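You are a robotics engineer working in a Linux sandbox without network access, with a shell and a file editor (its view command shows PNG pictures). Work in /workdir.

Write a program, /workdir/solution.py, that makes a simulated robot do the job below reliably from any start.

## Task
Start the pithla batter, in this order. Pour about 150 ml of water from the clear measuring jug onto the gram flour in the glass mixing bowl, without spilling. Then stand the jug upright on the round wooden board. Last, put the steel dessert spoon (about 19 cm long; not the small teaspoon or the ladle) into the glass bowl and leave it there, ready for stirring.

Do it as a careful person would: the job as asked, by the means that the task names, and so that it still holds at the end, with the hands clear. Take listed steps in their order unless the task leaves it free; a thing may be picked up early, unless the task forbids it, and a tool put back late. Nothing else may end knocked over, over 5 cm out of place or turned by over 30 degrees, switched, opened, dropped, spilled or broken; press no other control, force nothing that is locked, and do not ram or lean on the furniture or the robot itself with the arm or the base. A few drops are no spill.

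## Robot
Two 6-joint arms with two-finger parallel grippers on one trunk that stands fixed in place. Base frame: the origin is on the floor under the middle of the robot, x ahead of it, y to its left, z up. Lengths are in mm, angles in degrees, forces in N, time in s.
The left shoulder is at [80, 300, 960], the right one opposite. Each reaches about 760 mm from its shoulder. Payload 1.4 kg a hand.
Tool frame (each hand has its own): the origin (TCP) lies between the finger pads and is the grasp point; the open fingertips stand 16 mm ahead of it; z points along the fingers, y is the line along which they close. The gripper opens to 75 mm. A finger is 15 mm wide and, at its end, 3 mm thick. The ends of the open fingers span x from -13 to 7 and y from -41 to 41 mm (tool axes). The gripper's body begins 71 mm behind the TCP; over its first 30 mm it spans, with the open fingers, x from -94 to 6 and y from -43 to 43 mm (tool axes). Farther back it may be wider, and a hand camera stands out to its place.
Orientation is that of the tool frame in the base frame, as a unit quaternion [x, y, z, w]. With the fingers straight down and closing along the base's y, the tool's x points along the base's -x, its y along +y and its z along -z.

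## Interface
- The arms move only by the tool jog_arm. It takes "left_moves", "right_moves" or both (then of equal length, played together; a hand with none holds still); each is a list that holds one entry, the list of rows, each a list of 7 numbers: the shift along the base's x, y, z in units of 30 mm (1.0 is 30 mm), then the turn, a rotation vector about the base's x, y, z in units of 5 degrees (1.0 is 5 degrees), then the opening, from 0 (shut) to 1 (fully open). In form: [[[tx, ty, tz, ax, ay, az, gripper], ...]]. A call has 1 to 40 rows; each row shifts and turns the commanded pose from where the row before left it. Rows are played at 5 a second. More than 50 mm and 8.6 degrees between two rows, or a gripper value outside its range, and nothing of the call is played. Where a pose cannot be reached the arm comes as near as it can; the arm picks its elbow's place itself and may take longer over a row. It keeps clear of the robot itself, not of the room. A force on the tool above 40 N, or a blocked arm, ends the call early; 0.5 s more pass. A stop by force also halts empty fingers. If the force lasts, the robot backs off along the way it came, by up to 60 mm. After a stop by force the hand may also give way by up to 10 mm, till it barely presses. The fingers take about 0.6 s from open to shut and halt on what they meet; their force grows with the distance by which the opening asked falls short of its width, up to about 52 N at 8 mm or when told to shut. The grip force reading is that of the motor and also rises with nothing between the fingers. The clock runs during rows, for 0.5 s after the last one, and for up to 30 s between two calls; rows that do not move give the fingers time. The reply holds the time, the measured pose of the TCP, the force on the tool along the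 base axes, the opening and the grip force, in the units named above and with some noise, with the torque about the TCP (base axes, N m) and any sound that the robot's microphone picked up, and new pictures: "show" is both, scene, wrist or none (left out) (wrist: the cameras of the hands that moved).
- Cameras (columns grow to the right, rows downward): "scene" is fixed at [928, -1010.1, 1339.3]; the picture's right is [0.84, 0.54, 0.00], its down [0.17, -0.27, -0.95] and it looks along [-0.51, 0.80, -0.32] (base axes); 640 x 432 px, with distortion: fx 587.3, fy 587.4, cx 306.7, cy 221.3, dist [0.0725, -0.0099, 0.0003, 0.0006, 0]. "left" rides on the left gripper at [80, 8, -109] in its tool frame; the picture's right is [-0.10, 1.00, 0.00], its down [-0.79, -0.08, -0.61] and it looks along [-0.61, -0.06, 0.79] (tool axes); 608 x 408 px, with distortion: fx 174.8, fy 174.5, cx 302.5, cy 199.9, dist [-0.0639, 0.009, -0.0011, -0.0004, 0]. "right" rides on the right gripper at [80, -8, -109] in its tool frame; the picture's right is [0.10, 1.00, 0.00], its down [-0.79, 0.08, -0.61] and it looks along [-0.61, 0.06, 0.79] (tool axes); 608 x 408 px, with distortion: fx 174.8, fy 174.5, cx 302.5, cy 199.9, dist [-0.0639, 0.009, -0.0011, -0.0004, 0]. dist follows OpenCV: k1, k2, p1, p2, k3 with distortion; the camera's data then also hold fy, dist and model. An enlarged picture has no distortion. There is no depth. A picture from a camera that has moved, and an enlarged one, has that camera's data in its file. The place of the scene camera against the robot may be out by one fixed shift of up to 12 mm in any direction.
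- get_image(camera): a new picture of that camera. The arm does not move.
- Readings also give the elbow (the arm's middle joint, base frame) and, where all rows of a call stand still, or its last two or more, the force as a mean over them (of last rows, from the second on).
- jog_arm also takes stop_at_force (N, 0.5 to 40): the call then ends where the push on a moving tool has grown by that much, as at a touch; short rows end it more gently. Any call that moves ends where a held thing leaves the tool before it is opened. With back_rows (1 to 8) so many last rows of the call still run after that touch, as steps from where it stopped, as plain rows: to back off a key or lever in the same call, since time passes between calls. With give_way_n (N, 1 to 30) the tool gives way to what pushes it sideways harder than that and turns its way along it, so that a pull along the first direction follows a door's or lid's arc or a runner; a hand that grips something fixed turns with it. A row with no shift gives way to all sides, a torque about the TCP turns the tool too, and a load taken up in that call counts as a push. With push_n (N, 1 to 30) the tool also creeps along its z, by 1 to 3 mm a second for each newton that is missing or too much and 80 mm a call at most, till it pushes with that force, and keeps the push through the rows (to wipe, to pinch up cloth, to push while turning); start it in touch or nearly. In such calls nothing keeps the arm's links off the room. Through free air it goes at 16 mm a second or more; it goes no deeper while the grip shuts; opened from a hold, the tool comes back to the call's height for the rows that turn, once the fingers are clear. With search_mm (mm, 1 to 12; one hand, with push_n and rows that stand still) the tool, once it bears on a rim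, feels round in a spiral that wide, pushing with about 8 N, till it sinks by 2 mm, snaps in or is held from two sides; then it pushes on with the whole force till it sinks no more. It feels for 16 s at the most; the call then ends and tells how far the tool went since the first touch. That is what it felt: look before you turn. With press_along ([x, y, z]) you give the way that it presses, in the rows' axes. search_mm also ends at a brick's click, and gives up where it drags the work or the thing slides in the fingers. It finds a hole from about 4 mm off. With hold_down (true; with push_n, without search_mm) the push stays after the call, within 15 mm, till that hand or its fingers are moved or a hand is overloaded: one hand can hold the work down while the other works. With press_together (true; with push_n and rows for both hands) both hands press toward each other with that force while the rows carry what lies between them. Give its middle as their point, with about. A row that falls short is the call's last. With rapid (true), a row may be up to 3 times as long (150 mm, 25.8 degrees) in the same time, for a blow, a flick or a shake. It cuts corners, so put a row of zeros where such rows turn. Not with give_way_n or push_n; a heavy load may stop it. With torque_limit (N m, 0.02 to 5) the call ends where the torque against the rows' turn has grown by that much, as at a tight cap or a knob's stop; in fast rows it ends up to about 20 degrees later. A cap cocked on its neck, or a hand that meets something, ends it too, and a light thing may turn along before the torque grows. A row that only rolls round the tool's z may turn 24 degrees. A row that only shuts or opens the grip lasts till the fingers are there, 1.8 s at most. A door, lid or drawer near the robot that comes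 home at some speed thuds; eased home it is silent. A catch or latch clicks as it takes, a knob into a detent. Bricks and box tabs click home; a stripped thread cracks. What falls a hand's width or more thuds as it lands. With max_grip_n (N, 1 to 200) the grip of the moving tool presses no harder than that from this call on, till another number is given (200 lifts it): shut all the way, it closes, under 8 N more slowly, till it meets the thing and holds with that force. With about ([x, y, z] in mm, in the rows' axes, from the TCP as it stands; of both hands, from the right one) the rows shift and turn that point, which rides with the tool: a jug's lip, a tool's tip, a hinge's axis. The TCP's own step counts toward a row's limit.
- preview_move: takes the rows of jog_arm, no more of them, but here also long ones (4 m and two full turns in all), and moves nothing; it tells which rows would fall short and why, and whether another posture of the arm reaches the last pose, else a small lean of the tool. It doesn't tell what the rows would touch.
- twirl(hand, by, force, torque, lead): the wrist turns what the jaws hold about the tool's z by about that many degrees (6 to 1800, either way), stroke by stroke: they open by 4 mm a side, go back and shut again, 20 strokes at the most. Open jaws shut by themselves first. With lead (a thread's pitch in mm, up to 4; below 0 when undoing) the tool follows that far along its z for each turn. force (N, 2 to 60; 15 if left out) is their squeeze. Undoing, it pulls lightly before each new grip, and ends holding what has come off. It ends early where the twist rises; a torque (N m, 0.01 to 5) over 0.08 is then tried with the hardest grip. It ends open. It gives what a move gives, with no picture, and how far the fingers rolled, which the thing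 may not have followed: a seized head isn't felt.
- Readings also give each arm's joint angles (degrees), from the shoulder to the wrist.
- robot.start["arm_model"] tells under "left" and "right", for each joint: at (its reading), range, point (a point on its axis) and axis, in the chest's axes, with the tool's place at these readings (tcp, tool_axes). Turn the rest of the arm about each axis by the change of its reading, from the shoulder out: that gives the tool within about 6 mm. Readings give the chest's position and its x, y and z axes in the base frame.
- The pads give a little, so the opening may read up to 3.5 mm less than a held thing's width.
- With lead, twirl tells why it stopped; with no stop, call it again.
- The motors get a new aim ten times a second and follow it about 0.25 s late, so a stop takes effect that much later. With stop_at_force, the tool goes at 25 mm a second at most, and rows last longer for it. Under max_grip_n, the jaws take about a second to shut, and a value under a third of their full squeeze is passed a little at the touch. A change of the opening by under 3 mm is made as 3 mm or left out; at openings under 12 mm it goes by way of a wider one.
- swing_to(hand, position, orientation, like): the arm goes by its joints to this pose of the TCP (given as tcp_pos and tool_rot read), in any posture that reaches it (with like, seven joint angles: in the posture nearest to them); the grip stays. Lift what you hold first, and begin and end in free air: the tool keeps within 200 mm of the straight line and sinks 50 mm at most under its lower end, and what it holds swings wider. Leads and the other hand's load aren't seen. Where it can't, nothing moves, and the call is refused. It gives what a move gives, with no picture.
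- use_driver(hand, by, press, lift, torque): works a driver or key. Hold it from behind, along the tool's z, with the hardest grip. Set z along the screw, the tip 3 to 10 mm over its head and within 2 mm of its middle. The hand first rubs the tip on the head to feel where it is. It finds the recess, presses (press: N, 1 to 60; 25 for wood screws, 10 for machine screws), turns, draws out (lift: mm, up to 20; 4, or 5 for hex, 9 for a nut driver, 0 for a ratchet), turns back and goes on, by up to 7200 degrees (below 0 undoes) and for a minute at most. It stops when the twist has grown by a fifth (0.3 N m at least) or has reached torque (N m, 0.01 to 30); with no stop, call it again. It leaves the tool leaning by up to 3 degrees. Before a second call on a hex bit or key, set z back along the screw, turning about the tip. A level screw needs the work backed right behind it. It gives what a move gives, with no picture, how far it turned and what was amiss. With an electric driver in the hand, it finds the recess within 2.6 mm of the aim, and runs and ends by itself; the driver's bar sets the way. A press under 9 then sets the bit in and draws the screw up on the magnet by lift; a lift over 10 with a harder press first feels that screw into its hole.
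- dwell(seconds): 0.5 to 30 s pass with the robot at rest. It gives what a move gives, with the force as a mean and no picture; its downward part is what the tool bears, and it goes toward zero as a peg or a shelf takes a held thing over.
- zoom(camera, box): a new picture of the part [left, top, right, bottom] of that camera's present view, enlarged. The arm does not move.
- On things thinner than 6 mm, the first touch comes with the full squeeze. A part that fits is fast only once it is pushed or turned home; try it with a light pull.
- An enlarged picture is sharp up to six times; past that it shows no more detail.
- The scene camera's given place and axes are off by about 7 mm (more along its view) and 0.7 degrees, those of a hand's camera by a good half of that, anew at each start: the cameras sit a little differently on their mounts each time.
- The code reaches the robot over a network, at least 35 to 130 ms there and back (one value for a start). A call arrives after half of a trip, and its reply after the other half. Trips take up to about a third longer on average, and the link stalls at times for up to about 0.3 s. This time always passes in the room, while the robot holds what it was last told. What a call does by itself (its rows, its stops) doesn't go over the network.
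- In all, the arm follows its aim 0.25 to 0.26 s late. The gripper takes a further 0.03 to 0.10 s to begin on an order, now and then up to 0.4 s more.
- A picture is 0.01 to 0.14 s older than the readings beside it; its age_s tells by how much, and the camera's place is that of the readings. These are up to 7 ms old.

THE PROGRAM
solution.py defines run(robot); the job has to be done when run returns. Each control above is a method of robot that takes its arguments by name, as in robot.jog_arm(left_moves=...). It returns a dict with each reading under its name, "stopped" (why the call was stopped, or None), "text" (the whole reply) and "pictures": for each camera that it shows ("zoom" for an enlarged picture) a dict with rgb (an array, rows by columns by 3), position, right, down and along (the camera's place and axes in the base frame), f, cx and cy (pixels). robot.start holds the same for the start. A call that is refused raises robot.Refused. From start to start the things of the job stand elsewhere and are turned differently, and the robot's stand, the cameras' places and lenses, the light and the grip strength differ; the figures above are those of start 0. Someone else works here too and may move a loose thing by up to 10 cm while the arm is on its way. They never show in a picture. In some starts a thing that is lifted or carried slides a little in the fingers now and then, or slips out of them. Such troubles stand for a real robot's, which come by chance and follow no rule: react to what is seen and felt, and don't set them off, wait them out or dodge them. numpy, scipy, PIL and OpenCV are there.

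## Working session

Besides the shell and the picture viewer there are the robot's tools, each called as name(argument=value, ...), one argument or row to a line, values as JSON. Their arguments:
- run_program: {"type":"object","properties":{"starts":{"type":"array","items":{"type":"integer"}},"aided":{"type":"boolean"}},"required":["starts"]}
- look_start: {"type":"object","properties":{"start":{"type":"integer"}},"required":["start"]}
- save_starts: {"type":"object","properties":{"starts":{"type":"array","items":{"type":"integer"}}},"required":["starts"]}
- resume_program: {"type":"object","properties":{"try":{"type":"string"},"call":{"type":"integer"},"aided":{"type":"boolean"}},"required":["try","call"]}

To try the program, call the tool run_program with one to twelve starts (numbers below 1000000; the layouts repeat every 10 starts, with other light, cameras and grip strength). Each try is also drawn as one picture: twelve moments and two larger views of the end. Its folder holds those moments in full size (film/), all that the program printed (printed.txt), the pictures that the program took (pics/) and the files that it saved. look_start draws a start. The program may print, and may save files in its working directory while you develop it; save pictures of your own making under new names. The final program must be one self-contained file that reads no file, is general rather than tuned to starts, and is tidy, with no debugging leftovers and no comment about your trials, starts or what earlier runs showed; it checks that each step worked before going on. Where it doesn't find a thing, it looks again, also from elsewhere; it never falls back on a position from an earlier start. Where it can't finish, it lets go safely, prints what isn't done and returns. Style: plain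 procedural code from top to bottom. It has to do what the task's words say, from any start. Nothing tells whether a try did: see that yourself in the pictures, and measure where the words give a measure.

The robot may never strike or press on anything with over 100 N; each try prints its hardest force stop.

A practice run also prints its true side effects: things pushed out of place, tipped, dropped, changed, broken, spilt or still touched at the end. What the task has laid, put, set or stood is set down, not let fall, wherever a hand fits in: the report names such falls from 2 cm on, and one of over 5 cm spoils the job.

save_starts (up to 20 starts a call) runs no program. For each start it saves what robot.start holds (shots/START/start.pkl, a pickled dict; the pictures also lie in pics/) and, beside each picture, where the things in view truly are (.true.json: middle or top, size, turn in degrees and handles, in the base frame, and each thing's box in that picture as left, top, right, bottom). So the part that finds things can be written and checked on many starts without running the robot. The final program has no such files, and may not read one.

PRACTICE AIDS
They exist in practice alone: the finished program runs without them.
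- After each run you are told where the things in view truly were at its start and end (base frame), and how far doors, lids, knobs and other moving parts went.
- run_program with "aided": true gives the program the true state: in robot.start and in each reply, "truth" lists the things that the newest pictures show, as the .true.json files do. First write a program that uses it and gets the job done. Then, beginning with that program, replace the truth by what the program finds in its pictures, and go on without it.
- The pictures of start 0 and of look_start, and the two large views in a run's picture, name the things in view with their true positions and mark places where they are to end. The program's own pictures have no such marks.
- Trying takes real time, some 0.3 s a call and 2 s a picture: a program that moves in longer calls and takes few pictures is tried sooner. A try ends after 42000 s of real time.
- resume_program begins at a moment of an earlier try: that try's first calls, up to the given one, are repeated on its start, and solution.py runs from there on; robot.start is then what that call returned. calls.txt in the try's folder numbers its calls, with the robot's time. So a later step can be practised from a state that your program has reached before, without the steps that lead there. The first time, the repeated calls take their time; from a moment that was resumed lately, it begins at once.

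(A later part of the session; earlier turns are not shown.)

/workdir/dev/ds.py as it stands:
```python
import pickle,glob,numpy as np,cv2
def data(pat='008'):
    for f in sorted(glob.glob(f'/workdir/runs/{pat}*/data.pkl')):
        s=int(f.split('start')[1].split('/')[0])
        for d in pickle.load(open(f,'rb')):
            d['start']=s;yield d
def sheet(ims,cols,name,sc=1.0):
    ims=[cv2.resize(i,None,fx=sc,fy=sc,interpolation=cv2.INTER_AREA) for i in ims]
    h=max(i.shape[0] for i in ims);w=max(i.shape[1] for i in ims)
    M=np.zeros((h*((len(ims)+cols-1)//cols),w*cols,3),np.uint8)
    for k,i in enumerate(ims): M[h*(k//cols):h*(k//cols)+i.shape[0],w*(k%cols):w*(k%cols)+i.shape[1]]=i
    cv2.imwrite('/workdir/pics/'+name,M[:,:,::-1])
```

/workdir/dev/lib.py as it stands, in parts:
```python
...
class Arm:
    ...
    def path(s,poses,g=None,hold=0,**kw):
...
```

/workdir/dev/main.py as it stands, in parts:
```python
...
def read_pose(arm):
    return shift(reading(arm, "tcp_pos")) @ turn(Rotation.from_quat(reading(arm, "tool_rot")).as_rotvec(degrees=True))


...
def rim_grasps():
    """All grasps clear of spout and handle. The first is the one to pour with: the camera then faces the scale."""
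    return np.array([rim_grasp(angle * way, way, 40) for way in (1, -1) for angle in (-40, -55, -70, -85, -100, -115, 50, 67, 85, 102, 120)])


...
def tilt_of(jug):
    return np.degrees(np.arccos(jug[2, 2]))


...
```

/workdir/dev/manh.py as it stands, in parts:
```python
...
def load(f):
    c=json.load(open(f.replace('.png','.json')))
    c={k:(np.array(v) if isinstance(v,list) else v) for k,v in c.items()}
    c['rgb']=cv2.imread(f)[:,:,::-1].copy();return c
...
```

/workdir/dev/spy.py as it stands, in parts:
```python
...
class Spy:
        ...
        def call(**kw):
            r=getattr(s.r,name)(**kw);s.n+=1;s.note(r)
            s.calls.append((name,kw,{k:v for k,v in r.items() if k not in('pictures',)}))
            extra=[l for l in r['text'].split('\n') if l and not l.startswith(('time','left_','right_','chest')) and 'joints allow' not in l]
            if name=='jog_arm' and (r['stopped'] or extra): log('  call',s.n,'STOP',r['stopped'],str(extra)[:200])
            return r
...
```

```bash
cd /workdir; for s in 1 5 6; do echo == $s; grep -n "spoon\|PRINT\|MOVED" -A0 runs/012_start$s/log.txt | cut -c1-150 | head -24; done; grep -A12 "PICK spoon" runs/012_start6/log.txt | cut -c1-150;  grep -A6 "PICK spoon" runs/012_start5/log.txt | cut -c1-150
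```

```text
== 1
54:175 213.7 spot l spoon 0.75 0.86 (633,358,858)-45 d(3,3)1
--
56:177 215.5 PICK spoon left [-68.   0.  18.] [0.26, 0.2, -0.94] room 19
57:180 220.7 see_spoon 0.90 (632,359,856)-45 d(3,3)1 slope -0
58:181 220.7 MOVED spoon [586.0, 401.0, 859.0] [601.0, 324.0, 859.0]
59:185 226.8 see_spoon 0.12 (632,365,853)-41 d(-15,84)2 slope -0
60:185 226.8 PRINT Trying again, because the spoon was not where it was expected.
61:192 234.1 spot l spoon 0.59 0.46 0.57 0.65 0.51 0.46 None
62:196 237.4 spot r spoon 0.75 0.53 0.71 0.62 0.67 0.62 None
63:201 242.9 spot l spoon 0.61 0.50 0.61 0.49 0.52 0.56 None
64:207 250.3 spot r spoon 0.75 0.55 0.72 0.63 0.66 0.57 None
65:213 257.4 spot l spoon 0.64 0.51 0.61 0.56 0.56 0.56 None
66:219 263.6 spot r spoon 0.69 0.59 0.66 0.63 0.66 0.63 None
67:225 270.6 spot l spoon 0.68 0.48 0.58 0.46 0.45 0.57 None
68:231 278.7 spot r spoon 0.74 0.63 0.72 0.54 0.71 0.72 None
69:237 286.5 spot l spoon 0.74 0.66 0.56 0.51 0.63 0.54 None
70:243 293.9 spot r spoon 0.67 0.56 0.64 0.60 0.60 0.64 None
71:244 298.4 PRINT Trying again, because the spoon was not found.
72:248 299.2 spot l spoon 0.59 0.52 0.66 0.59 0.52 0.49 None
73:252 301.7 spot r spoon 0.76 0.54 0.70 0.64 0.69 0.63 None
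74:257 306.4 spot l spoon 0.66 0.52 0.54 0.57 0.51 0.48 None
75:263 313.4 spot r spoon 0.73 0.57 0.70 0.62 0.67 0.65 None
76:269 319.7 spot l spoon 0.58 0.55 0.62 0.55 0.57 0.60 None
77:275 325.2 spot r spoon 0.68 0.55 0.68 0.68 0.66 0.68 None
== 5
66:224 277.3 spot l spoon 0.91 0.92 (496,576,853)80 d(7,-3)-1
--
68:226 279.1 PICK spoon left [-68.   0.  18.] [0.26, -0.2, -0.94] room 32
69:229 285.2 see_spoon 0.87 (494,575,852)81 d(5,-4)0 slope -0
70:233 289.7 see_spoon 0.81 (496,576,849)81 d(7,-3)0 slope -0
--
73:243 300.0 PRINT Trying again, because the fingers did not close on the spoon's handle.
74:250 308.7 spot l spoon 0.81 0.74 0.73 0.66 0.76 0.55 None
75:254 312.2 spot r spoon 0.63 0.55 0.60 0.57 0.71 0.54 None
76:259 317.5 spot l spoon 0.72 0.63 0.69 0.55 0.67 0.65 None
77:265 325.1 spot r spoon 0.70 0.53 0.66 0.44 0.61 0.61 None
78:271 331.4 spot l spoon 0.78 0.76 0.70 0.55 0.67 0.60 None
79:277 337.6 spot r spoon 0.66 0.49 0.64 0.62 0.61 0.48 None
80:283 344.6 spot l spoon 0.76 0.61 0.69 0.68 0.67 0.53 None
81:289 352.5 spot r spoon 0.73 0.56 0.73 0.50 0.73 0.63 None
82:295 360.0 spot l spoon 0.79 0.76 0.65 0.60 0.60 0.55 None
83:301 367.2 spot r spoon 0.61 0.47 0.53 0.59 0.52 0.37 None
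84:302 371.5 PRINT Trying again, because the spoon was not found.
85:306 372.4 spot l spoon 0.81 0.72 0.74 0.58 0.70 0.66 None
86:310 375.2 spot r spoon 0.72 0.53 0.63 0.49 0.60 0.51 None
87:315 380.4 spot l spoon 0.77 0.60 0.70 0.58 0.70 0.62 None
88:321 387.5 spot r spoon 0.70 0.56 0.59 0.63 0.57 0.44 None
89:327 393.9 spot l spoon 0.75 0.73 0.68 0.48 0.66 0.65 None
90:333 399.9 spot r spoon 0.78 0.55 0.67 0.68 0.62 0.57 None
== 6
9: 24  31.5 MOVED jug [601.0, -129.0, 922.0] [615.0, -128.0, 924.0]
--
15: 40  52.6 PRINT Trying again, because the jug was not where it was expected.
--
54:169 211.9 spot l spoon 0.75 0.85 (672,338,853)-25 d(9,8)1
--
56:171 213.3 PICK spoon left [-88.   0.  18.] [0.26, 0.2, -0.94] room 15
57:174 218.2 see_spoon 0.92 (666,337,858)-26 d(3,7)0 slope -0
58:181 225.7 see_spoon 0.91 (664,337,855)-26 d(1,6)0 slope -0
--
61:200 249.1 see_spoon 0.39 (412,94,987)-135 d(27,5)3 slope 33
--
66:205 255.5 PRINT Trying again, because the spoon slipped out of the fingers.
67:212 264.7 spot l spoon 0.61 0.46 0.51 0.29 0.50 0.25 None
68:216 267.2 spot r spoon 0.47 0.43 0.47 0.45 0.51 0.54 None
69:221 272.3 spot l spoon 0.51 0.37 0.55 0.37 0.48 0.53 None
70:227 279.6 spot r spoon 0.61 0.39 0.60 0.60 0.56 0.47 None
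71:233 286.2 spot l spoon 0.51 0.48 0.44 0.48 0.43 0.42 None
72:239 291.9 spot r spoon 0.49 0.36 0.44 0.45 0.38 0.39 None
73:245 298.2 spot l spoon 0.49 0.41 0.48 0.39 0.41 0.38 None
74:251 305.6 spot r spoon 0.51 0.40 0.56 0.32 0.34 0.42 None
75:257 312.7 spot l spoon 0.41 0.34 0.39 0.48 0.37 0.37 None
76:263 319.7 spot r spoon 0.44 0.30 0.34 0.37 0.46 0.38 None
77:264 323.5 PRINT Trying again, because the spoon was not found.
171 213.3 PICK spoon left [-88.   0.  18.] [0.26, 0.2, -0.94] room 15
174 218.2 see_spoon 0.92 (666,337,858)-26 d(3,7)0 slope -0
181 225.7 see_spoon 0.91 (664,337,855)-26 d(1,6)0 slope -0
193 235.8 touch True from 886 to 870  [9.9 1.3 4.9]
195 238.2 grip 7.8
200 249.1 see_spoon 0.39 (412,94,987)-135 d(27,5)3 slope 33
202 250.3 spot r bowl 0.65 0.68 (576,104,857)0 d(6,5)0
  call 203 STOP None ['left hand out of reach, approached as far as the arm can: row 9 (row 9: joint 6 at its end (1 is at the shoulder); short by 12.
  call 204 STOP None ['left hand out of reach, approached as far as the arm can: row 3 (row 3: joint 6 at its end (1 is at the shoulder); short by 11.
  call 205 STOP None ['left hand out of reach, approached as far as the arm can: row 2 (row 2: joint 6 at its end (1 is at the shoulder); short by 10.
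205 255.5 PRINT Trying again, because the spoon slipped out of the fingers.
212 264.7 spot l spoon 0.61 0.46 0.51 0.29 0.50 0.25 None
216 267.2 spot r spoon 0.47 0.43 0.47 0.45 0.51 0.54 None
226 279.1 PICK spoon left [-68.   0.  18.] [0.26, -0.2, -0.94] room 32
229 285.2 see_spoon 0.87 (494,575,852)81 d(5,-4)0 slope -0
233 289.7 see_spoon 0.81 (496,576,849)81 d(7,-3)0 slope -0
241 297.5 touch True from 877 to 870  [1.5 1.1 6.2]
243 300.0 grip 1.4
243 300.0 PRINT Trying again, because the fingers did not close on the spoon's handle.
250 308.7 spot l spoon 0.81 0.74 0.73 0.66 0.76 0.55 None
```

```bash
cd /workdir; for s in 1 4 5 6 8 9; do echo == $s; grep "TIPPED\|WATER\|PRINT Trying again, because the jug\|PICK [lr]\|SET\|MOVED" runs/012_start$s/log.txt | cut -c1-110; grep held runs/012_start$s/log.txt | sed 's/.*held \([0-9.]*\).* G r\([0-9]*\) a\([-0-9]*\) z\([0-9]*\).*/\1:\4/' | tr '\n' ' '; echo; done
```

```text
== 1
 14  20.1 PICK left az -23 room 21
   WATER 321
 63  79.8 TIPPED first 54.3 last 64.0 reached 64.0
   WATER 196
 96 118.5 TIPPED first 59.0 last 65.3 reached 65.5
   WATER 165
105 127.8 SET left [584.  -4. 850.] -108
126 152.4 PICK right az 53 room 23
149 184.5 SET right [ 605. -313.  872.] 180
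181 220.7 MOVED spoon [586.0, 401.0, 859.0] [601.0, 324.0, 859.0]
0.63:128 0.72:131 0.64:138 0.64:137 0.65:137 0.63:137 0.61:137 0.60:137 0.62:138 0.66:138 0.65:138 0.63:138 0.65:137 0.64:140 0.41:134 0.59:132 
== 4
 13  17.7 PICK right az -33 room 47
 34  48.6 SET right [ 456. -116.  850.] -84
 57  73.2 PICK right az 47 room 41
 76  96.2 SET right [ 456. -115.  850.] -84
100 121.2 PICK right az 50 room 28
103 128.1 PRINT Trying again, because the jug was not where it was expected.
113 143.1 PICK right az -31 room 45
   WATER 428
156 199.9 TIPPED first 49.7 last 58.9 reached 58.7
   WATER 310
185 239.3 TIPPED first 53.7 last 60.2 reached 60.7
   WATER 267
194 252.2 SET right [ 463. -501.  872.] -144
0.46:128 0.43:129 0.45:128 0.43:134 0.72:129 0.62:129 0.66:130 0.65:138 0.65:137 0.67:137 0.63:140 0.47:146 0.58:148 0.55:148 0.54:148 0.62:153 0.62:153 
== 5
 12  17.3 PICK right az 37 room 40
 35  47.8 SET right [478. -14. 850.] -72
 62  77.9 PICK left az -19 room 29
   WATER 401
108 136.4 TIPPED first 50.8 last 60.1 reached 60.8
   WATER 268
137 171.3 TIPPED first 55.8 last 61.7 reached 61.8
   WATER 247
146 183.2 SET left [475.  36. 850.] -144
175 213.2 PICK right az -1 room 37
198 249.4 SET right [ 506. -382.  872.] 156
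0.61:130 0.63:129 0.60:128 0.57:128 0.54:129 0.52:128 0.53:128 0.54:128 0.58:128 0.57:128 0.56:129 0.57:128 0.55:128 0.57:128 0.65:129 0.48:129 0.47:129 
== 6
 12  16.8 PICK right az 9 room 24
 24  31.5 MOVED jug [601.0, -129.0, 922.0] [615.0, -128.0, 924.0]
 37  49.3 SET right [ 587. -140.  850.] -96
 40  52.6 PRINT Trying again, because the jug was not where it was expected.
 65  81.5 PICK right az -31 room 30
   WATER 325
110 138.7 TIPPED first 54.2 last 63.8 reached 63.9
   WATER 190
138 174.8 TIPPED first 58.9 last 64.7 reached 65.4
   WATER 182
147 186.4 SET right [ 610. -397.  872.] -132
0.37:129 0.69:130 0.61:129 0.60:128 0.57:128 0.61:128 0.57:128 0.62:130 0.55:128 0.59:128 0.57:128 0.56:128 0.66:130 0.69:130 
== 8
 14  20.1 PICK right az 45 room 34
   WATER 379
 59  77.6 TIPPED first 51.7 last 61.1 reached 62.2
   WATER 250
 87 113.6 TIPPED first 57.2 last 63.2 reached 63.7
   WATER 191
 96 127.6 SET right [ 551. -539.  872.] -120
0.64:130 0.70:130 0.66:130 0.66:129 0.64:129 0.63:129 0.65:129 0.64:130 0.64:130 0.65:130 0.61:130 0.65:130 0.67:129 
== 9
 12  16.2 PICK left az -31 room 53
 15  21.2 PRINT Trying again, because the jug was not where it was expected.
 23  29.9 PICK left az -31 room 53
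 26  35.7 PRINT Trying again, because the jug was not where it was expected.
 35  45.2 PICK right az 66 room 36
 56  73.7 SET right [448. -81. 850.] 24
 83 100.0 PICK left az -35 room 53
 86 105.4 PRINT Trying again, because the jug was not where it was expected.
 96 118.2 PICK right az 77 room 28
   WATER 320
142 180.6 TIPPED first 54.4 last 64.1 reached 63.9
   WATER 199
172 222.1 TIPPED first 58.9 last 65.5 reached 66.2
   WATER 171
181 236.7 SET right [ 523. -324.  872.] -108
0.52:129 0.57:129 0.54:131 0.60:131 0.67:130 0.63:130 0.61:129 0.62:129 0.64:131 0.67:130 0.65:130 0.63:130 0.61:130 0.62:129 0.65:131 0.69:131 
```

```bash
cd /workdir; ls runs/012_start9/pics | head -30 | tr '\n' ' '; cat dev/mont.py; cat dev/tv.py; sed -n 1,12p runs/012_start9/calls.txt | cut -c1-150; grep -n "def load" -A8 dev/manh.py
```

```text
000_left.json 000_left.png 000_right.json 000_right.png 000_scene.json 000_scene.png 009_right.json 009_right.png 010_zoom.json 010_zoom.png 011_left.json 011_left.png 012_zoom.json 012_zoom.png 013_right.json 013_right.png 015_zoom.json 015_zoom.png 017_left.json 017_left.png 019_zoom.json 019_zoom.png 022_right.json 022_right.png 023_zoom.json 023_zoom.png 025_left.json 025_left.png 026_zoom.json 026_zoom.png import sys
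from PIL import Image, ImageDraw
out=sys.argv[1];cols=int(sys.argv[2]);fs=sys.argv[3:]
sc=1.0
if fs[0].startswith('x'): sc=float(fs[0][1:]);fs=fs[1:]
ims=[Image.open(f).convert('RGB') for f in fs]
ims=[i.resize((int(i.width*sc),int(i.height*sc)),Image.LANCZOS) if sc!=1 else i for i in ims]
w=max(i.width for i in ims);h=max(i.height for i in ims)
M=Image.new('RGB',(w*cols,h*((len(ims)+cols-1)//cols)))
for k,(i,f) in enumerate(zip(ims,fs)):
    ImageDraw.Draw(i).text((2,2),'/'.join(f.split('/')[-3:]).replace('/pics','')[-34:],fill=(255,255,0))
    M.paste(i,(w*(k%cols),h*(k//cols)))
M.save('/workdir/pics/'+out)
from main import *
from ds import *
import time,pickle,os
np.set_printoptions(precision=1,suppress=True,linewidth=190)
def views(d):
    c=d['wide'];w,H=room_turn(c);cam=shift(c['position'])@turn(np.degrees(w));cam[:3,:3]=cam[:3,:3]@np.stack([c['right'],c['down'],c['along']],1)
    return [make_view(z,cam) for z in d['zooms']],make_view(c,cam)
def draw(v,outs):
    im=v['rgb'].copy()
    for o,pose in outs:
        for p in project(v,place_outline(v,o,pose)[0]): cv2.circle(im,(int(round(p[0]*8)),int(round(p[1]*8))),9,(0,255,0),-1,cv2.LINE_AA,3)
    return im[::-1,::-1]
def T(d,name):
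    t=d['truth'][name];p=shift([*t['centre'][:2],COUNTER])@about('z',t['yaw'])
    return p@shift([-13.5,0,0]) if 'jug' in name else p
1 1.8 s jog_arm
2 3.8 s jog_arm
3 5.6 s jog_arm
4 7.2 s jog_arm
5 9.2 s jog_arm
6 11.1 s jog_arm
7 11.8 s jog_arm
8 12.9 s zoom
9 13.8 s jog_arm
10 15.3 s zoom
11 16.2 s jog_arm
12 17.4 s zoom
3:def load(f):
4-    c=json.load(open(f.replace('.png','.json')))
5-    c={k:(np.array(v) if isinstance(v,list) else v) for k,v in c.items()}
6-    c['rgb']=cv2.imread(f)[:,:,::-1].copy();return c
7-def axes(c): return np.stack([c['right'],c['down'],c['along']],1)
8-def room_turn(c,draw=None):
9-    K=np.array([[c['f'],0,c['cx']],[0,c['fy'],c['cy']],[0,0,1]])
10-    F=260.;W,H=1100,720
11-    N=np.array([[F,0,W/2],[0,F,H/2],[0,0,1]])
```

```bash
cd /workdir; df -h /workdir | tail -1; nproc; P=runs/012_start9/pics; ls $P/*zoom.png | head -14 | tr '\n' ' '; grep -n "zoom" runs/012_start9/calls.txt | head -12 | tr '\n' ' '; cat $P/019_zoom.json | head -c 600; echo; head -20 runs/012_start9/log.txt | cut -c1-130
```

```text
/dev/vda        252G  2.4G   79G   3% /
2
runs/012_start9/pics/010_zoom.png runs/012_start9/pics/012_zoom.png runs/012_start9/pics/015_zoom.png runs/012_start9/pics/019_zoom.png runs/012_start9/pics/023_zoom.png runs/012_start9/pics/026_zoom.png runs/012_start9/pics/028_zoom.png runs/012_start9/pics/032_zoom.png runs/012_start9/pics/037_zoom.png runs/012_start9/pics/039_zoom.png runs/012_start9/pics/041_zoom.png runs/012_start9/pics/043_zoom.png runs/012_start9/pics/047_zoom.png runs/012_start9/pics/050_zoom.png 8:8 12.9 s zoom 10:10 15.3 s zoom 12:12 17.4 s zoom 15:15 21.6 s zoom 19:19 27.1 s zoom 21:21 29.0 s zoom 23:23 31.5 s zoom 26:26 36.1 s zoom 30:30 41.6 s zoom 32:32 44.3 s zoom 34:34 46.4 s zoom 35:35 47.8 s zoom {"position":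 [286.7, 191.9, 1096.9], "right": [0.609, 0.7798, 0.1453], "down": [-0.1091, -0.099, 0.9891], "along": [0.7857, -0.6181, 0.0247], "f": 440.6, "cx": 140.9, "cy": 562.4, "age_s": 0.035}
  call 2 STOP None ['right hand out of reach, approached as far as the arm can: row 7 (row 7: joint 4 at its end (1 is at the shou
  call 5 STOP None ['left hand out of reach, approached as far as the arm can: row 7 (row 7: joint 4 at its end (1 is at the shoul
  8  11.8 spot r board 0.99 0.99 (523,-323,851)0 d(5,-6)0
 10  13.8 spot l bowl 0.64 0.80 (456,178,856)0 d(-0,9)0
 12  16.2 spot r jug 0.59 0.59 lead0.37 (454,146,862)-84 d(11,217)-171
 12  16.2 PICK left az -31 room 53
 15  21.2 PRINT Trying again, because the jug was not where it was expected.
 19  26.1 spot r board 0.99 0.99 (523,-324,851)-0 d(5,-7)0
 21  27.9 spot l bowl 0.71 0.80 (457,177,856)0 d(1,8)0
 23  29.9 spot r jug 0.56 0.58 lead0.45 (454,145,862)-84 d(10,217)-171
 23  29.9 PICK left az -31 room 53
 26  35.7 PRINT Trying again, because the jug was not where it was expected.
 30  40.5 spot r board 0.99 0.99 (523,-324,851)-0 d(5,-7)0
 32  42.4 spot l bowl 0.67 0.80 (456,178,856)0 d(0,9)0
 35  45.2 spot r jug 0.55 0.52 0.54 0.75 lead1.95 (448,-81,852)88 d(4,-10)1
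 35  45.2 PICK right az 66 room 36
 38  52.5 see_jug 0.67 (454,-70,848)88 d(11,1)1
 41  55.3 see_jug 0.63 (452,-75,849)88 d(9,-3)1
 44  60.0 grip 6.4
 47  62.6 held 0.52 tilt 2.5 (4) G r48 a-112 z129 az-23 p42 tip [ 456. -160. 1005.] dc [12. -5.  2.]
```

```bash
cd /workdir; grep -h "spot . jug" runs/01[12]_*/log.txt | awk '{$1="";$2="";print}' | cut -c1-90; grep -B4 "because the jug" runs/012_start[46]/log.txt | cut -c1-150; cat > dev/pic.py <<'E'
"""pic.py RUN call... : prints picture files of these calls (zoom or wide)"""
import sys,glob,os,pickle
def files(run):
    calls=pickle.load(open(run+'/calls.pkl','rb'));fs=sorted(f for f in glob.glob(run+'/pics/*.png') if not os.path.basename(f).startswith('000'))
    ns=[i+1 for i,c in enumerate(calls) if c[0]=='zoom' or c[1].get('show')]
    assert len(ns)==len(fs),(len(ns),len(fs))
    return dict(zip(ns,fs))
if __name__=='__main__':
    F=files(sys.argv[1]);print(' '.join(F[int(n)] for n in sys.argv[2:]))
E
python3 dev/pic.py runs/012_start1 189 190 ; python3 dev/mont.py a.png 2 $(python3 dev/pic.py runs/012_start1 189 185) $(python3 dev/pic.py runs/012_start5 233 248)
```

```text
  spot r jug 0.63 0.74 lead2.29 (538,-195,853)88 d(5,8)0
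  spot r jug 0.77 0.81 lead1.69 (489,-268,854)-28 d(5,10)2
  spot r jug 0.62 0.79 lead2.51 (519,-473,875)-132 d(7,10)-2
  spot r jug 0.56 0.64 lead0.63 (481,-72,850)32 d(4,0)-0
  spot r jug 0.60 0.70 lead2.56 (503,-88,851)-60 d(4,1)-1
  spot r jug 0.61 0.76 lead1.72 (520,-353,871)-120 d(8,3)-2
  spot r jug 0.54 0.70 lead1.87 (448,23,857)16 d(3,1)2
  spot r jug 0.64 0.76 lead2.40 (488,23,858)-60 d(2,1)1
  spot r jug 0.47 0.67 lead0.63 (490,73,856)-132 d(5,1)1
  spot r jug 0.57 0.57 lead0.72 (496,-244,880)172 d(5,1)2
  spot r jug 0.64 0.78 lead2.46 (583,11,853)-76 d(4,13)-0
  spot r jug 0.69 0.71 lead1.79 (590,0,853)-112 d(3,13)-2
  spot r jug 0.71 0.70 lead1.06 (606,-312,876)-180 d(7,13)1
  spot r jug 0.62 0.50 0.60 0.71 lead1.66 (453,-158,854)-176 d(3,-2)-1
  spot r jug 0.72 0.74 lead2.27 (465,-110,854)-96 d(1,1)-2
  spot r jug 0.64 0.52 lead0.51 (474,85,860)-92 d(20,200)-9
  spot r jug 0.67 0.69 lead2.26 (454,-113,855)-84 d(-0,2)-1
  spot r jug 0.68 0.77 lead2.20 (459,-498,876)-144 d(2,2)-2
  spot r jug 0.54 0.71 lead1.95 (475,6,851)-16 d(3,-3)-1
  spot r jug 0.59 0.76 lead2.57 (487,-12,853)-72 d(2,-2)-0
  spot r jug 0.57 0.49 0.56 0.69 lead0.90 (478,35,852)-144 d(5,-2)1
  spot r jug 0.60 0.67 lead1.46 (520,-383,874)160 d(6,-3)1
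  spot r jug 0.64 0.79 lead0.57 (625,-115,856)-156 d(11,9)2
  spot r jug 0.73 0.83 lead2.64 (608,-129,857)-84 d(9,10)-1
  spot r jug 0.62 0.70 lead1.94 (618,-376,877)-132 d(14,10)0
  spot r jug 0.72 0.81 lead1.51 (510,-253,856)-8 d(-1,-1)-0
  spot r jug 0.67 0.74 lead2.19 (561,-543,876)-120 d(3,1)-1
  spot r jug 0.59 0.59 lead0.37 (454,146,862)-84 d(11,217)-171
  spot r jug 0.56 0.58 lead0.45 (454,145,862)-84 d(10,217)-171
  spot r jug 0.55 0.52 0.54 0.75 lead1.95 (448,-81,852)88 d(4,-10)1
  spot r jug 0.57 0.55 lead0.29 (454,146,862)-88 d(2,216)-112
  spot r jug 0.57 0.72 lead1.36 (454,-78,854)24 d(3,-9)-0
  spot r jug 0.67 0.68 lead2.20 (541,-329,874)-108 d(8,-5)0
runs/012_start4/log.txt- 96 116.3 spot r board 0.80 0.78 (463,-501,852)0 d(2,1)0
runs/012_start4/log.txt- 98 118.5 spot l bowl 0.63 0.77 (453,84,852)0 d(-2,-8)0
runs/012_start4/log.txt-100 121.2 spot r jug 0.64 0.52 lead0.51 (474,85,860)-92 d(20,200)-9
runs/012_start4/log.txt-100 121.2 PICK right az 50 room 28
runs/012_start4/log.txt:103 128.1 PRINT Trying again, because the jug was not where it was expected.
--
runs/012_start6/log.txt- 27  35.7 held 0.37 tilt 2.5 (6) G r51 a-108 z129 az167 p42 tip [ 673.  -84. 1008.] dc [-7. 11. 11.]
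runs/012_start6/log.txt- 35  48.1 spot l board 0.79 0.84 (603,-407,856)0 d(4,-2)0
runs/012_start6/log.txt- 37  49.3 spot l bowl 0.64 0.71 (566,106,860)-0 d(-4,7)0
runs/012_start6/log.txt- 37  49.3 SET right [ 587. -140.  850.] -96
runs/012_start6/log.txt: 40  52.6 PRINT Trying again, because the jug was not where it was expected.
runs/012_start1/pics/219_left.png runs/012_start1/pics/220_zoom.png
```

View /workdir/pics/a.png

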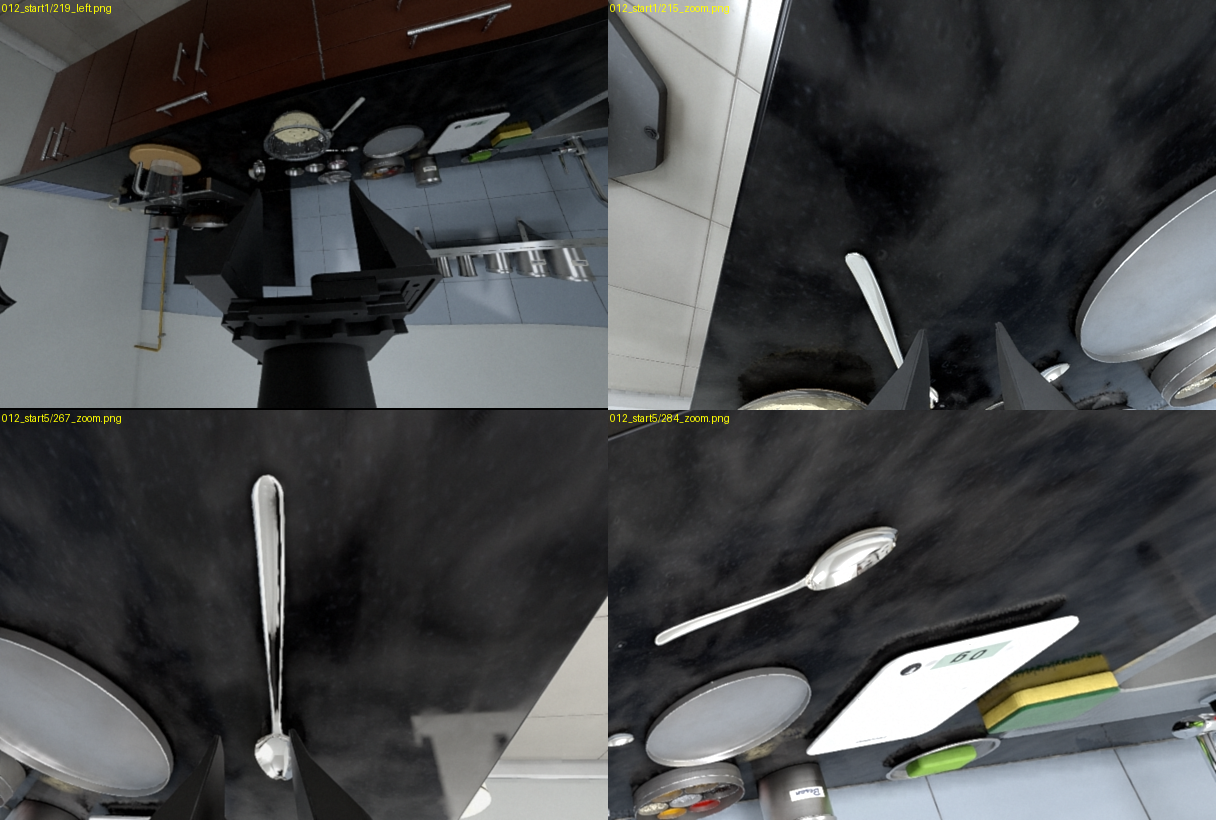

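```bash
cd /workdir; cat > dev/rd.py <<'E'
import sys,pickle,numpy as np
C=pickle.load(open(sys.argv[1]+'/calls.pkl','rb'));s=sys.argv[2];a,b=int(sys.argv[3]),int(sys.argv[4]);name=sys.argv[5] if len(sys.argv)>5 else None
for i in range(a,b+1):
    n,k,r=C[i-1]
    if n!='jog_arm' or s+'_moves' not in k: continue
    t=[x for x in r.get('truth') or [] if x['name']==name]
    print(i,r['time'],len(k[s+'_moves'][0]),np.round(r[s+'_tcp_pos']),r[s+'_grip_width'],r[s+'_gripper_force'],r[s+'_ft_force'],r['stopped'],{k:v for k,v in t[0].items() if k in('centre','tilt','yaw')} if t else '')
E
python3 dev/rd.py runs/012_start6 left 193 207 spoon; python3 dev/rd.py runs/011_start2 right 76 93 "measuring jug";python3 dev/rd.py runs/012_start5 left 241 245; python3 - <<'E'
import pickle,glob
for f in sorted(glob.glob('/workdir/runs/01[12]_*/calls.pkl')):
    C=pickle.load(open(f,'rb'));print(f[-22:-10],[max(r.get(s+'_gripper_force',0) for n,k,r in C) for s in('left','right')],end='; ')
C=pickle.load(open('/workdir/runs/011_start2/calls.pkl','rb'))
print([t for t in C[90][2]['truth'] if 'jug' in t['name']])
E
python3 dev/mont.py a.png 2 $(python3 dev/pic.py runs/012_start6 200 181) $(python3 dev/pic.py runs/011_start3 127) $(python3 dev/pic.py runs/011_start0 102)
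```

```text
193 235.8 1 [582. 370. 868.] 38.1 0.0 [9.9, 1.3, 4.9] None {'centre': [606.0, 358.0, 859.0], 'yaw': -26.0, 'tilt': 0}
194 236.6 1 [582. 370. 868.] 38.1 0.1 [2.3, 0.7, 0.9] None {'centre': [606.0, 358.0, 859.0], 'yaw': -26.0, 'tilt': 0}
195 238.2 4 [582. 370. 868.] 7.8 52.8 [1.4, 0.1, -0.4] None {'centre': [607.0, 360.0, 859.0], 'yaw': -28.0, 'tilt': 7}
196 240.0 6 [580. 370. 914.] 7.8 52.8 [-12.5, -0.1, -2.4] None {'centre': [605.0, 360.0, 904.0], 'yaw': -29.0, 'tilt': 8}
197 243.1 12 [ 467.  371. 1025.] 7.8 53.1 [10.8, -0.2, 4.3] None {'centre': [492.0, 361.0, 1015.0], 'yaw': -29.0, 'tilt': 9}
198 248.3 23 [ 446.  147. 1053.] 7.8 52.8 [3.3, -0.6, 1.3] None {'centre': [432.0, 131.0, 1032.0], 'yaw': -138.0, 'tilt': 34}
199 249.1 1 [ 446.  147. 1052.] 7.8 53.1 [3.6, -1.8, 1.3] None {'centre': [432.0, 131.0, 1032.0], 'yaw': -138.0, 'tilt': 35}
203 253.3 13 [ 531.  147. 1030.] 7.8 53.0 [-6.3, 2.5, -4.5] None {'centre': [516.0, 131.0, 1009.0], 'yaw': -140.0, 'tilt': 38}
204 254.5 7 [ 547.  145. 1020.] 7.5 52.8 [-7.3, 2.4, -3.4] None {'centre': [532.0, 128.0, 999.0], 'yaw': -139.0, 'tilt': 38}
205 255.5 5 [ 558.  143. 1018.] 1.4 53.2 [-11.5, 3.6, -5.7] None {'centre': [543.0, 130.0, 992.0], 'yaw': -145.0, 'tilt': 86}
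206 257.3 4 [ 558.  143. 1018.] 33.3 0.0 [0.8, -0.9, 0.6] None {'centre': [580.0, 136.0, 908.0], 'yaw': -119.0, 'tilt': 34}
207 259.3 7 [ 412.  144. 1056.] 33.3 0.1 [5.9, -2.8, 2.7] None {'centre': [581.0, 135.0, 908.0], 'yaw': -118.0, 'tilt': 34}
76 95.0 4 [ 497. -152.  968.] 5.5 57.1 [-1.9, -0.6, -0.5] None {'centre': [504.0, -101.0, 923.0], 'yaw': -57.0, 'tilt': 1}
77 96.8 6 [ 483. -159.  977.] 5.5 57.5 [-3.6, -2.2, -6.7] None {'centre': [485.0, -112.0, 927.0], 'yaw': -57.0, 'tilt': 6}
78 97.6 1 [ 482. -159.  978.] 5.5 57.2 [-3.6, -2.6, -7.3] None {'centre': [485.0, -112.0, 927.0], 'yaw': -57.0, 'tilt': 6}
80 100.2 7 [ 498. -155. 1055.] 5.5 56.8 [-4.5, -2.6, -9.5] None {'centre': [503.0, -108.0, 1006.0], 'yaw': -58.0, 'tilt': 4}
81 101.2 2 [ 501. -151. 1057.] 5.5 56.7 [1.9, -0.7, -3.7] None {'centre': [508.0, -103.0, 1008.0], 'yaw': -59.0, 'tilt': 2}
82 103.0 6 [ 500. -151. 1057.] 5.5 56.8 [3.0, 0.8, -2.5] None {'centre': [508.0, -103.0, 1008.0], 'yaw': -59.0, 'tilt': 2}
83 103.8 1 [ 500. -151. 1057.] 5.5 57.1 [2.1, 0.6, -3.0] None {'centre': [507.0, -103.0, 1008.0], 'yaw': -59.0, 'tilt': 2}
87 109.5 15 [ 582.    8. 1072.] 5.5 56.6 [-10.3, -10.3, -10.4] None {'centre': [597.0, 33.0, 1016.0], 'yaw': -41.0, 'tilt': 33}
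88 111.1 5 [ 565.   28. 1090.] 5.0 56.7 [6.5, 5.3, -2.0] None {'centre': [592.0, 43.0, 1033.0], 'yaw': -50.0, 'tilt': 43}
89 112.5 4 [ 546.   45. 1070.] 4.3 57.3 [2.2, 2.0, -5.4] None {'centre': [576.0, 54.0, 1013.0], 'yaw': -52.0, 'tilt': 47}
90 113.7 3 [ 533.   56. 1079.] 4.3 56.7 [-2.1, -1.9, -4.5] None {'centre': [565.0, 58.0, 1026.0], 'yaw': -55.0, 'tilt': 52}
91 114.5 1 [ 533.   56. 1079.] 4.3 56.9 [2.4, 2.6, -3.9] None {'centre': [565.0, 58.0, 1025.0], 'yaw': -55.0, 'tilt': 52}
93 116.2 2 [ 520.   57. 1070.] 4.3 57.1 [6.6, 9.3, -4.5] None {'centre': [551.0, 59.0, 1015.0], 'yaw': -49.0, 'tilt': 54}
241 297.5 1 [484. 507. 866.] 38.1 0.2 [1.5, 1.1, 6.2] None 
242 298.4 1 [484. 507. 866.] 38.1 0.6 [-3.4, -2.6, 2.7] None 
243 300.0 4 [486. 508. 865.] 1.4 60.1 [-0.6, -0.4, 2.6] None 
244 301.8 4 [489. 508. 866.] 33.6 0.0 [0.1, 0.7, 3.2] None 
245 304.4 10 [ 336.  506. 1040.] 33.6 0.1 [0.1, -0.9, -2.3] None 
s/011_start0 [52.4, 52.7]; s/011_start2 [57.3, 57.6]; s/011_start3 [59.7, 59.7]; s/012_start1 [51.7, 51.4]; s/012_start4 [51.5, 51.9]; s/012_start5 [60.8, 60.8]; s/012_start6 [53.5, 53.6]; s/012_start8 [0.2, 53.7]; s/012_start9 [54.6, 54.6]; [{'name': 'measuring jug', 'centre': [565.0, 58.0, 1025.0], 'size': [173.0, 120.0, 145.0], 'yaw': -55.0, 'tilt': 52, 'foot_top_z': [910.0, 1141.0], 'handles': [[590.0, 22.0, 1093.0]]}]
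```

View /workdir/pics/a.png

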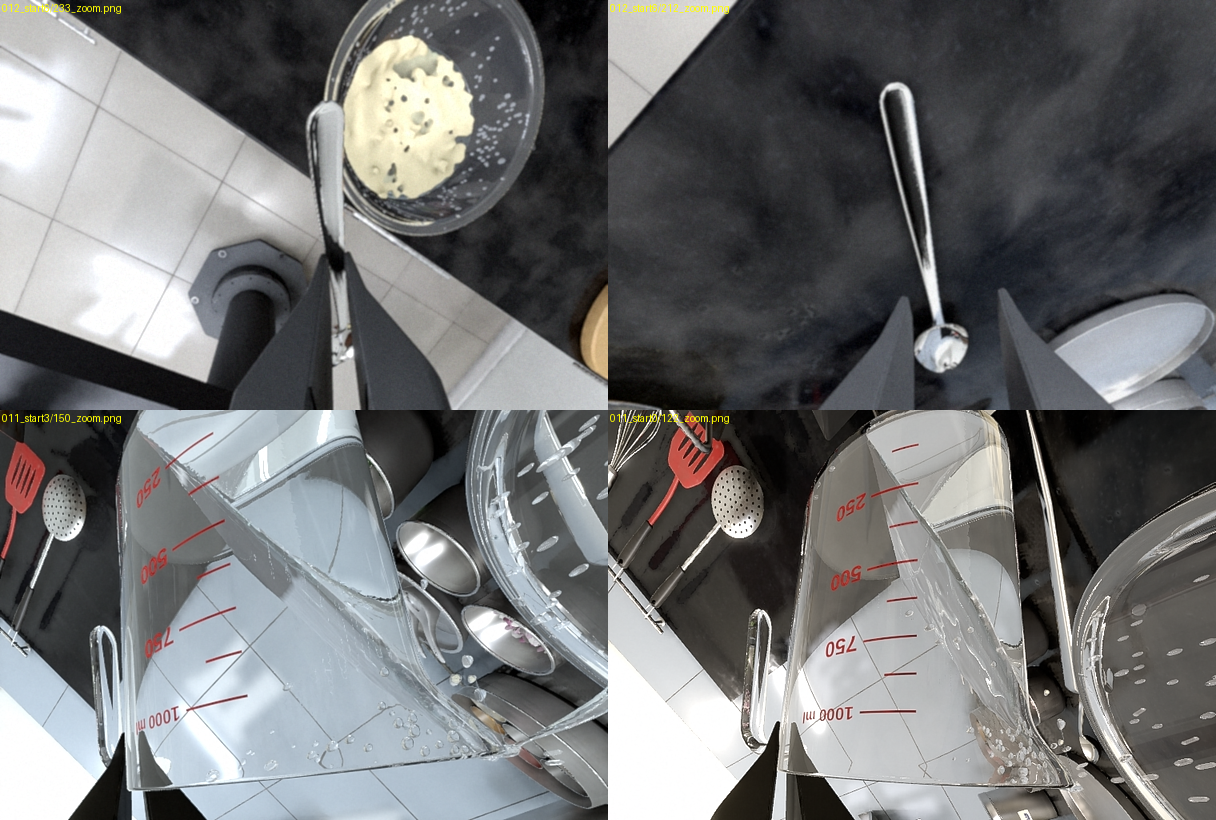

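```bash
cd /workdir
cat > dev/t_pour.py <<'E'
import sys,pickle,glob,re,numpy as np
from scipy.spatial.transform import Rotation as Rot
for run in sorted(glob.glob(sys.argv[1])):
    C=pickle.load(open(run+'/calls.pkl','rb'));L=open(run+'/log.txt').read().split('\n')
    for i,l in enumerate(L):
        if 'TIPPED' not in l: continue
        end=int(l.split()[0]);w=next((x.split()[1] for x in L[i:] if 'WATER' in x),None)
        j=i-1;hs=[]
        while 'WATER' not in L[j]:
            if ' held ' in L[j]: hs.insert(0,L[j].split())
            j-=1
        first=int(hs[0][0]);seq=[]
        for n in range(first,end+1):
            nm,k,r=C[n-1];t=[x for x in r.get('truth') or [] if 'jug' in x['name']]
            if nm=='jog_arm' and t and t[0]['tilt']>57: seq.append('%d@%.0f'%(t[0]['tilt'],r['time']-float(hs[0][1])))
        print(run[-7:],l.split()[-3],'left',w,'| mine',' '.join(h[5]+h[6] for h in hs[1:]),'|',' '.join(seq[-9:]))
E
python3 dev/t_pour.py "runs/01[12]_*"
```

```text
_start0 63.4 left 184 | mine 61.3(62) 63.0(63) 63.4(64) 63.6(64) | 60@8 62@9 62@10 63@12 63@12 64@14 64@14 64@18 64@19
_start2 61.7 left 239 | mine 61.0(61) 62.4(62) 62.8(62) | 58@8 60@9 61@11 61@11 62@14 62@15 62@19 62@20
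_start2 64.0 left 193 | mine 59.4(60) 63.7(64) 63.4(64) | 58@3 58@3 59@7 60@8 60@9 64@13 64@14 64@18 64@19
_start3 60.1 left 280 | mine 59.5(59) 60.8(60) 60.8(60) | 59@8 59@9 60@10 60@11 60@15 60@16
_start3 62.2 left 229 | mine 61.0(60) 62.6(62) 62.6(62) | 58@4 59@5 60@6 60@7 62@8 62@9 62@13 62@14
_start1 64.0 left 196 | mine 63.0(63) 63.9(64) 64.0(64) | 58@6 60@7 61@8 63@9 63@10 64@12 64@13 64@17 64@18
_start1 65.3 left 165 | mine 63.5(63) 64.6(65) 65.5(66) 65.3(66) | 63@7 63@8 63@9 65@11 65@12 66@13 66@14 66@18 66@19
_start4 58.9 left 310 | mine 56.6(57) 58.7(59) 58.1(59) | 59@12 59@13 59@17 59@18
_start4 60.2 left 267 | mine 57.0(58) 60.7(61) 60.7(61) | 58@9 58@10 61@12 61@13 61@17 61@18
_start5 60.1 left 268 | mine 59.3(59) 60.8(60) 60.7(60) | 59@10 59@11 60@13 60@14 60@18 60@18
_start5 61.7 left 247 | mine 60.4(60) 61.8(61) 61.8(61) | 58@6 60@7 60@8 61@10 61@10 61@14 61@15
_start6 63.8 left 190 | mine 62.5(63) 63.9(64) 63.9(64) | 60@7 61@8 63@9 63@10 64@12 64@13 64@17 64@18
_start6 64.7 left 182 | mine 63.5(64) 65.3(65) 65.4(65) | 59@3 60@5 63@6 64@7 64@8 65@10 65@11 65@15 65@16
_start8 61.1 left 250 | mine 58.9(58) 62.2(61) 61.1(61) | 58@10 58@10 61@13 61@13 61@18 61@18
_start8 63.2 left 191 | mine 61.8(62) 63.7(64) 63.7(64) | 58@4 60@5 61@6 62@7 62@8 64@10 64@10 64@15 64@15
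_start9 64.1 left 199 | mine 61.7(62) 63.9(64) 63.9(64) | 59@8 60@10 62@11 62@12 64@14 64@15 64@19 64@20
_start9 65.5 left 171 | mine 63.9(64) 65.0(65) 66.2(65) 65.7(65) | 63@5 64@6 64@7 65@9 65@10 65@12 65@12 65@16 65@17
```

```bash
cd /workdir/dev; cat > t_pour2.py <<'E'
import sys,pickle,glob,re,numpy as np
from main import *
np.set_printoptions(precision=2,suppress=True,linewidth=190)
for run in sorted(glob.glob(sys.argv[1])):
    C=pickle.load(open(run+'/calls.pkl','rb'));L=open(run+'/log.txt').read().split('\n');prev=None
    for i,l in enumerate(L):
        if 'PICK' in l and 'spoon' not in l: side=l.split()[3]
        if 'TIPPED' not in l: continue
        end=int(l.split()[0]);w=float(next((x.split()[1] for x in L[i:] if 'WATER' in x),None))
        j=i-1;hs=[]
        while 'WATER' not in L[j]:
            if ' held ' in L[j]: hs.insert(0,L[j].split())
            j-=1
        ts=[]
        for n in range(int(hs[0][0]),end):
            nm,k,r=C[n-1]
            if nm=='jog_arm' and side+'_moves' in k:
                P=read_pose({'reply':r,'side':side})@np.linalg.inv(rim_grasps()[0]);ts.append(tilt_of(P))
        ts=np.array(ts);t=ts[-2]
        print(run[-7:],w,ts[-7:],'' if prev is None else 'ml/deg %.0f  err %.0f'%((prev[0]-w)/(t-prev[1]),(prev[0]-w)-21.5*(t-prev[1])));prev=(w,t)
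E
python3 t_pour2.py "../runs/01[12]_*"
```

```text
_start0 184.0 [59.03 59.06 59.67 59.67 59.6  59.6  31.34] 
_start2 239.0 [60.52 60.34 61.49 61.49 61.44 61.44 32.35] 
_start2 193.0 [61.38 61.38 66.6  66.6  66.6  66.6  37.41] ml/deg 9  err -65
_start3 280.0 [57.72 57.72 58.7  58.66 58.85 58.85 33.6 ] 
_start3 229.0 [59.   59.   60.86 60.86 60.82 60.82 33.43] ml/deg 26  err 9
_start1 196.0 [63.09 63.09 64.45 64.45 64.45 64.45 35.78] 
_start1 165.0 [64.91 64.91 65.59 65.59 65.59 65.59 35.56] ml/deg 27  err 6
_start4 310.0 [55.13 55.13 56.67 56.67 56.67 56.6  32.71] 
_start4 267.0 [56.64 56.57 59.63 59.63 59.6  59.6  33.35] ml/deg 14  err -21
_start5 268.0 [56.93 56.93 58.4  58.4  58.4  58.4  30.25] 
_start5 247.0 [58.07 58.07 59.35 59.35 59.4  59.42 30.29] ml/deg 21  err -1
_start6 190.0 [59.53 59.55 60.72 60.88 60.88 60.88 31.09] 
_start6 182.0 [60.09 60.21 61.32 61.42 61.3  61.3  30.27] ml/deg 19  err -1
_start8 250.0 [59.13 59.13 62.29 62.29 62.31 62.29 35.43] 
_start8 191.0 [62.93 62.93 64.66 64.66 64.66 64.66 35.59] ml/deg 25  err 8
_start9 199.0 [61.85 61.85 63.77 63.77 63.8  63.8  35.29] 
_start9 171.0 [64.46 64.46 65.03 65.   65.03 65.03 35.83] ml/deg 23  err 2
```

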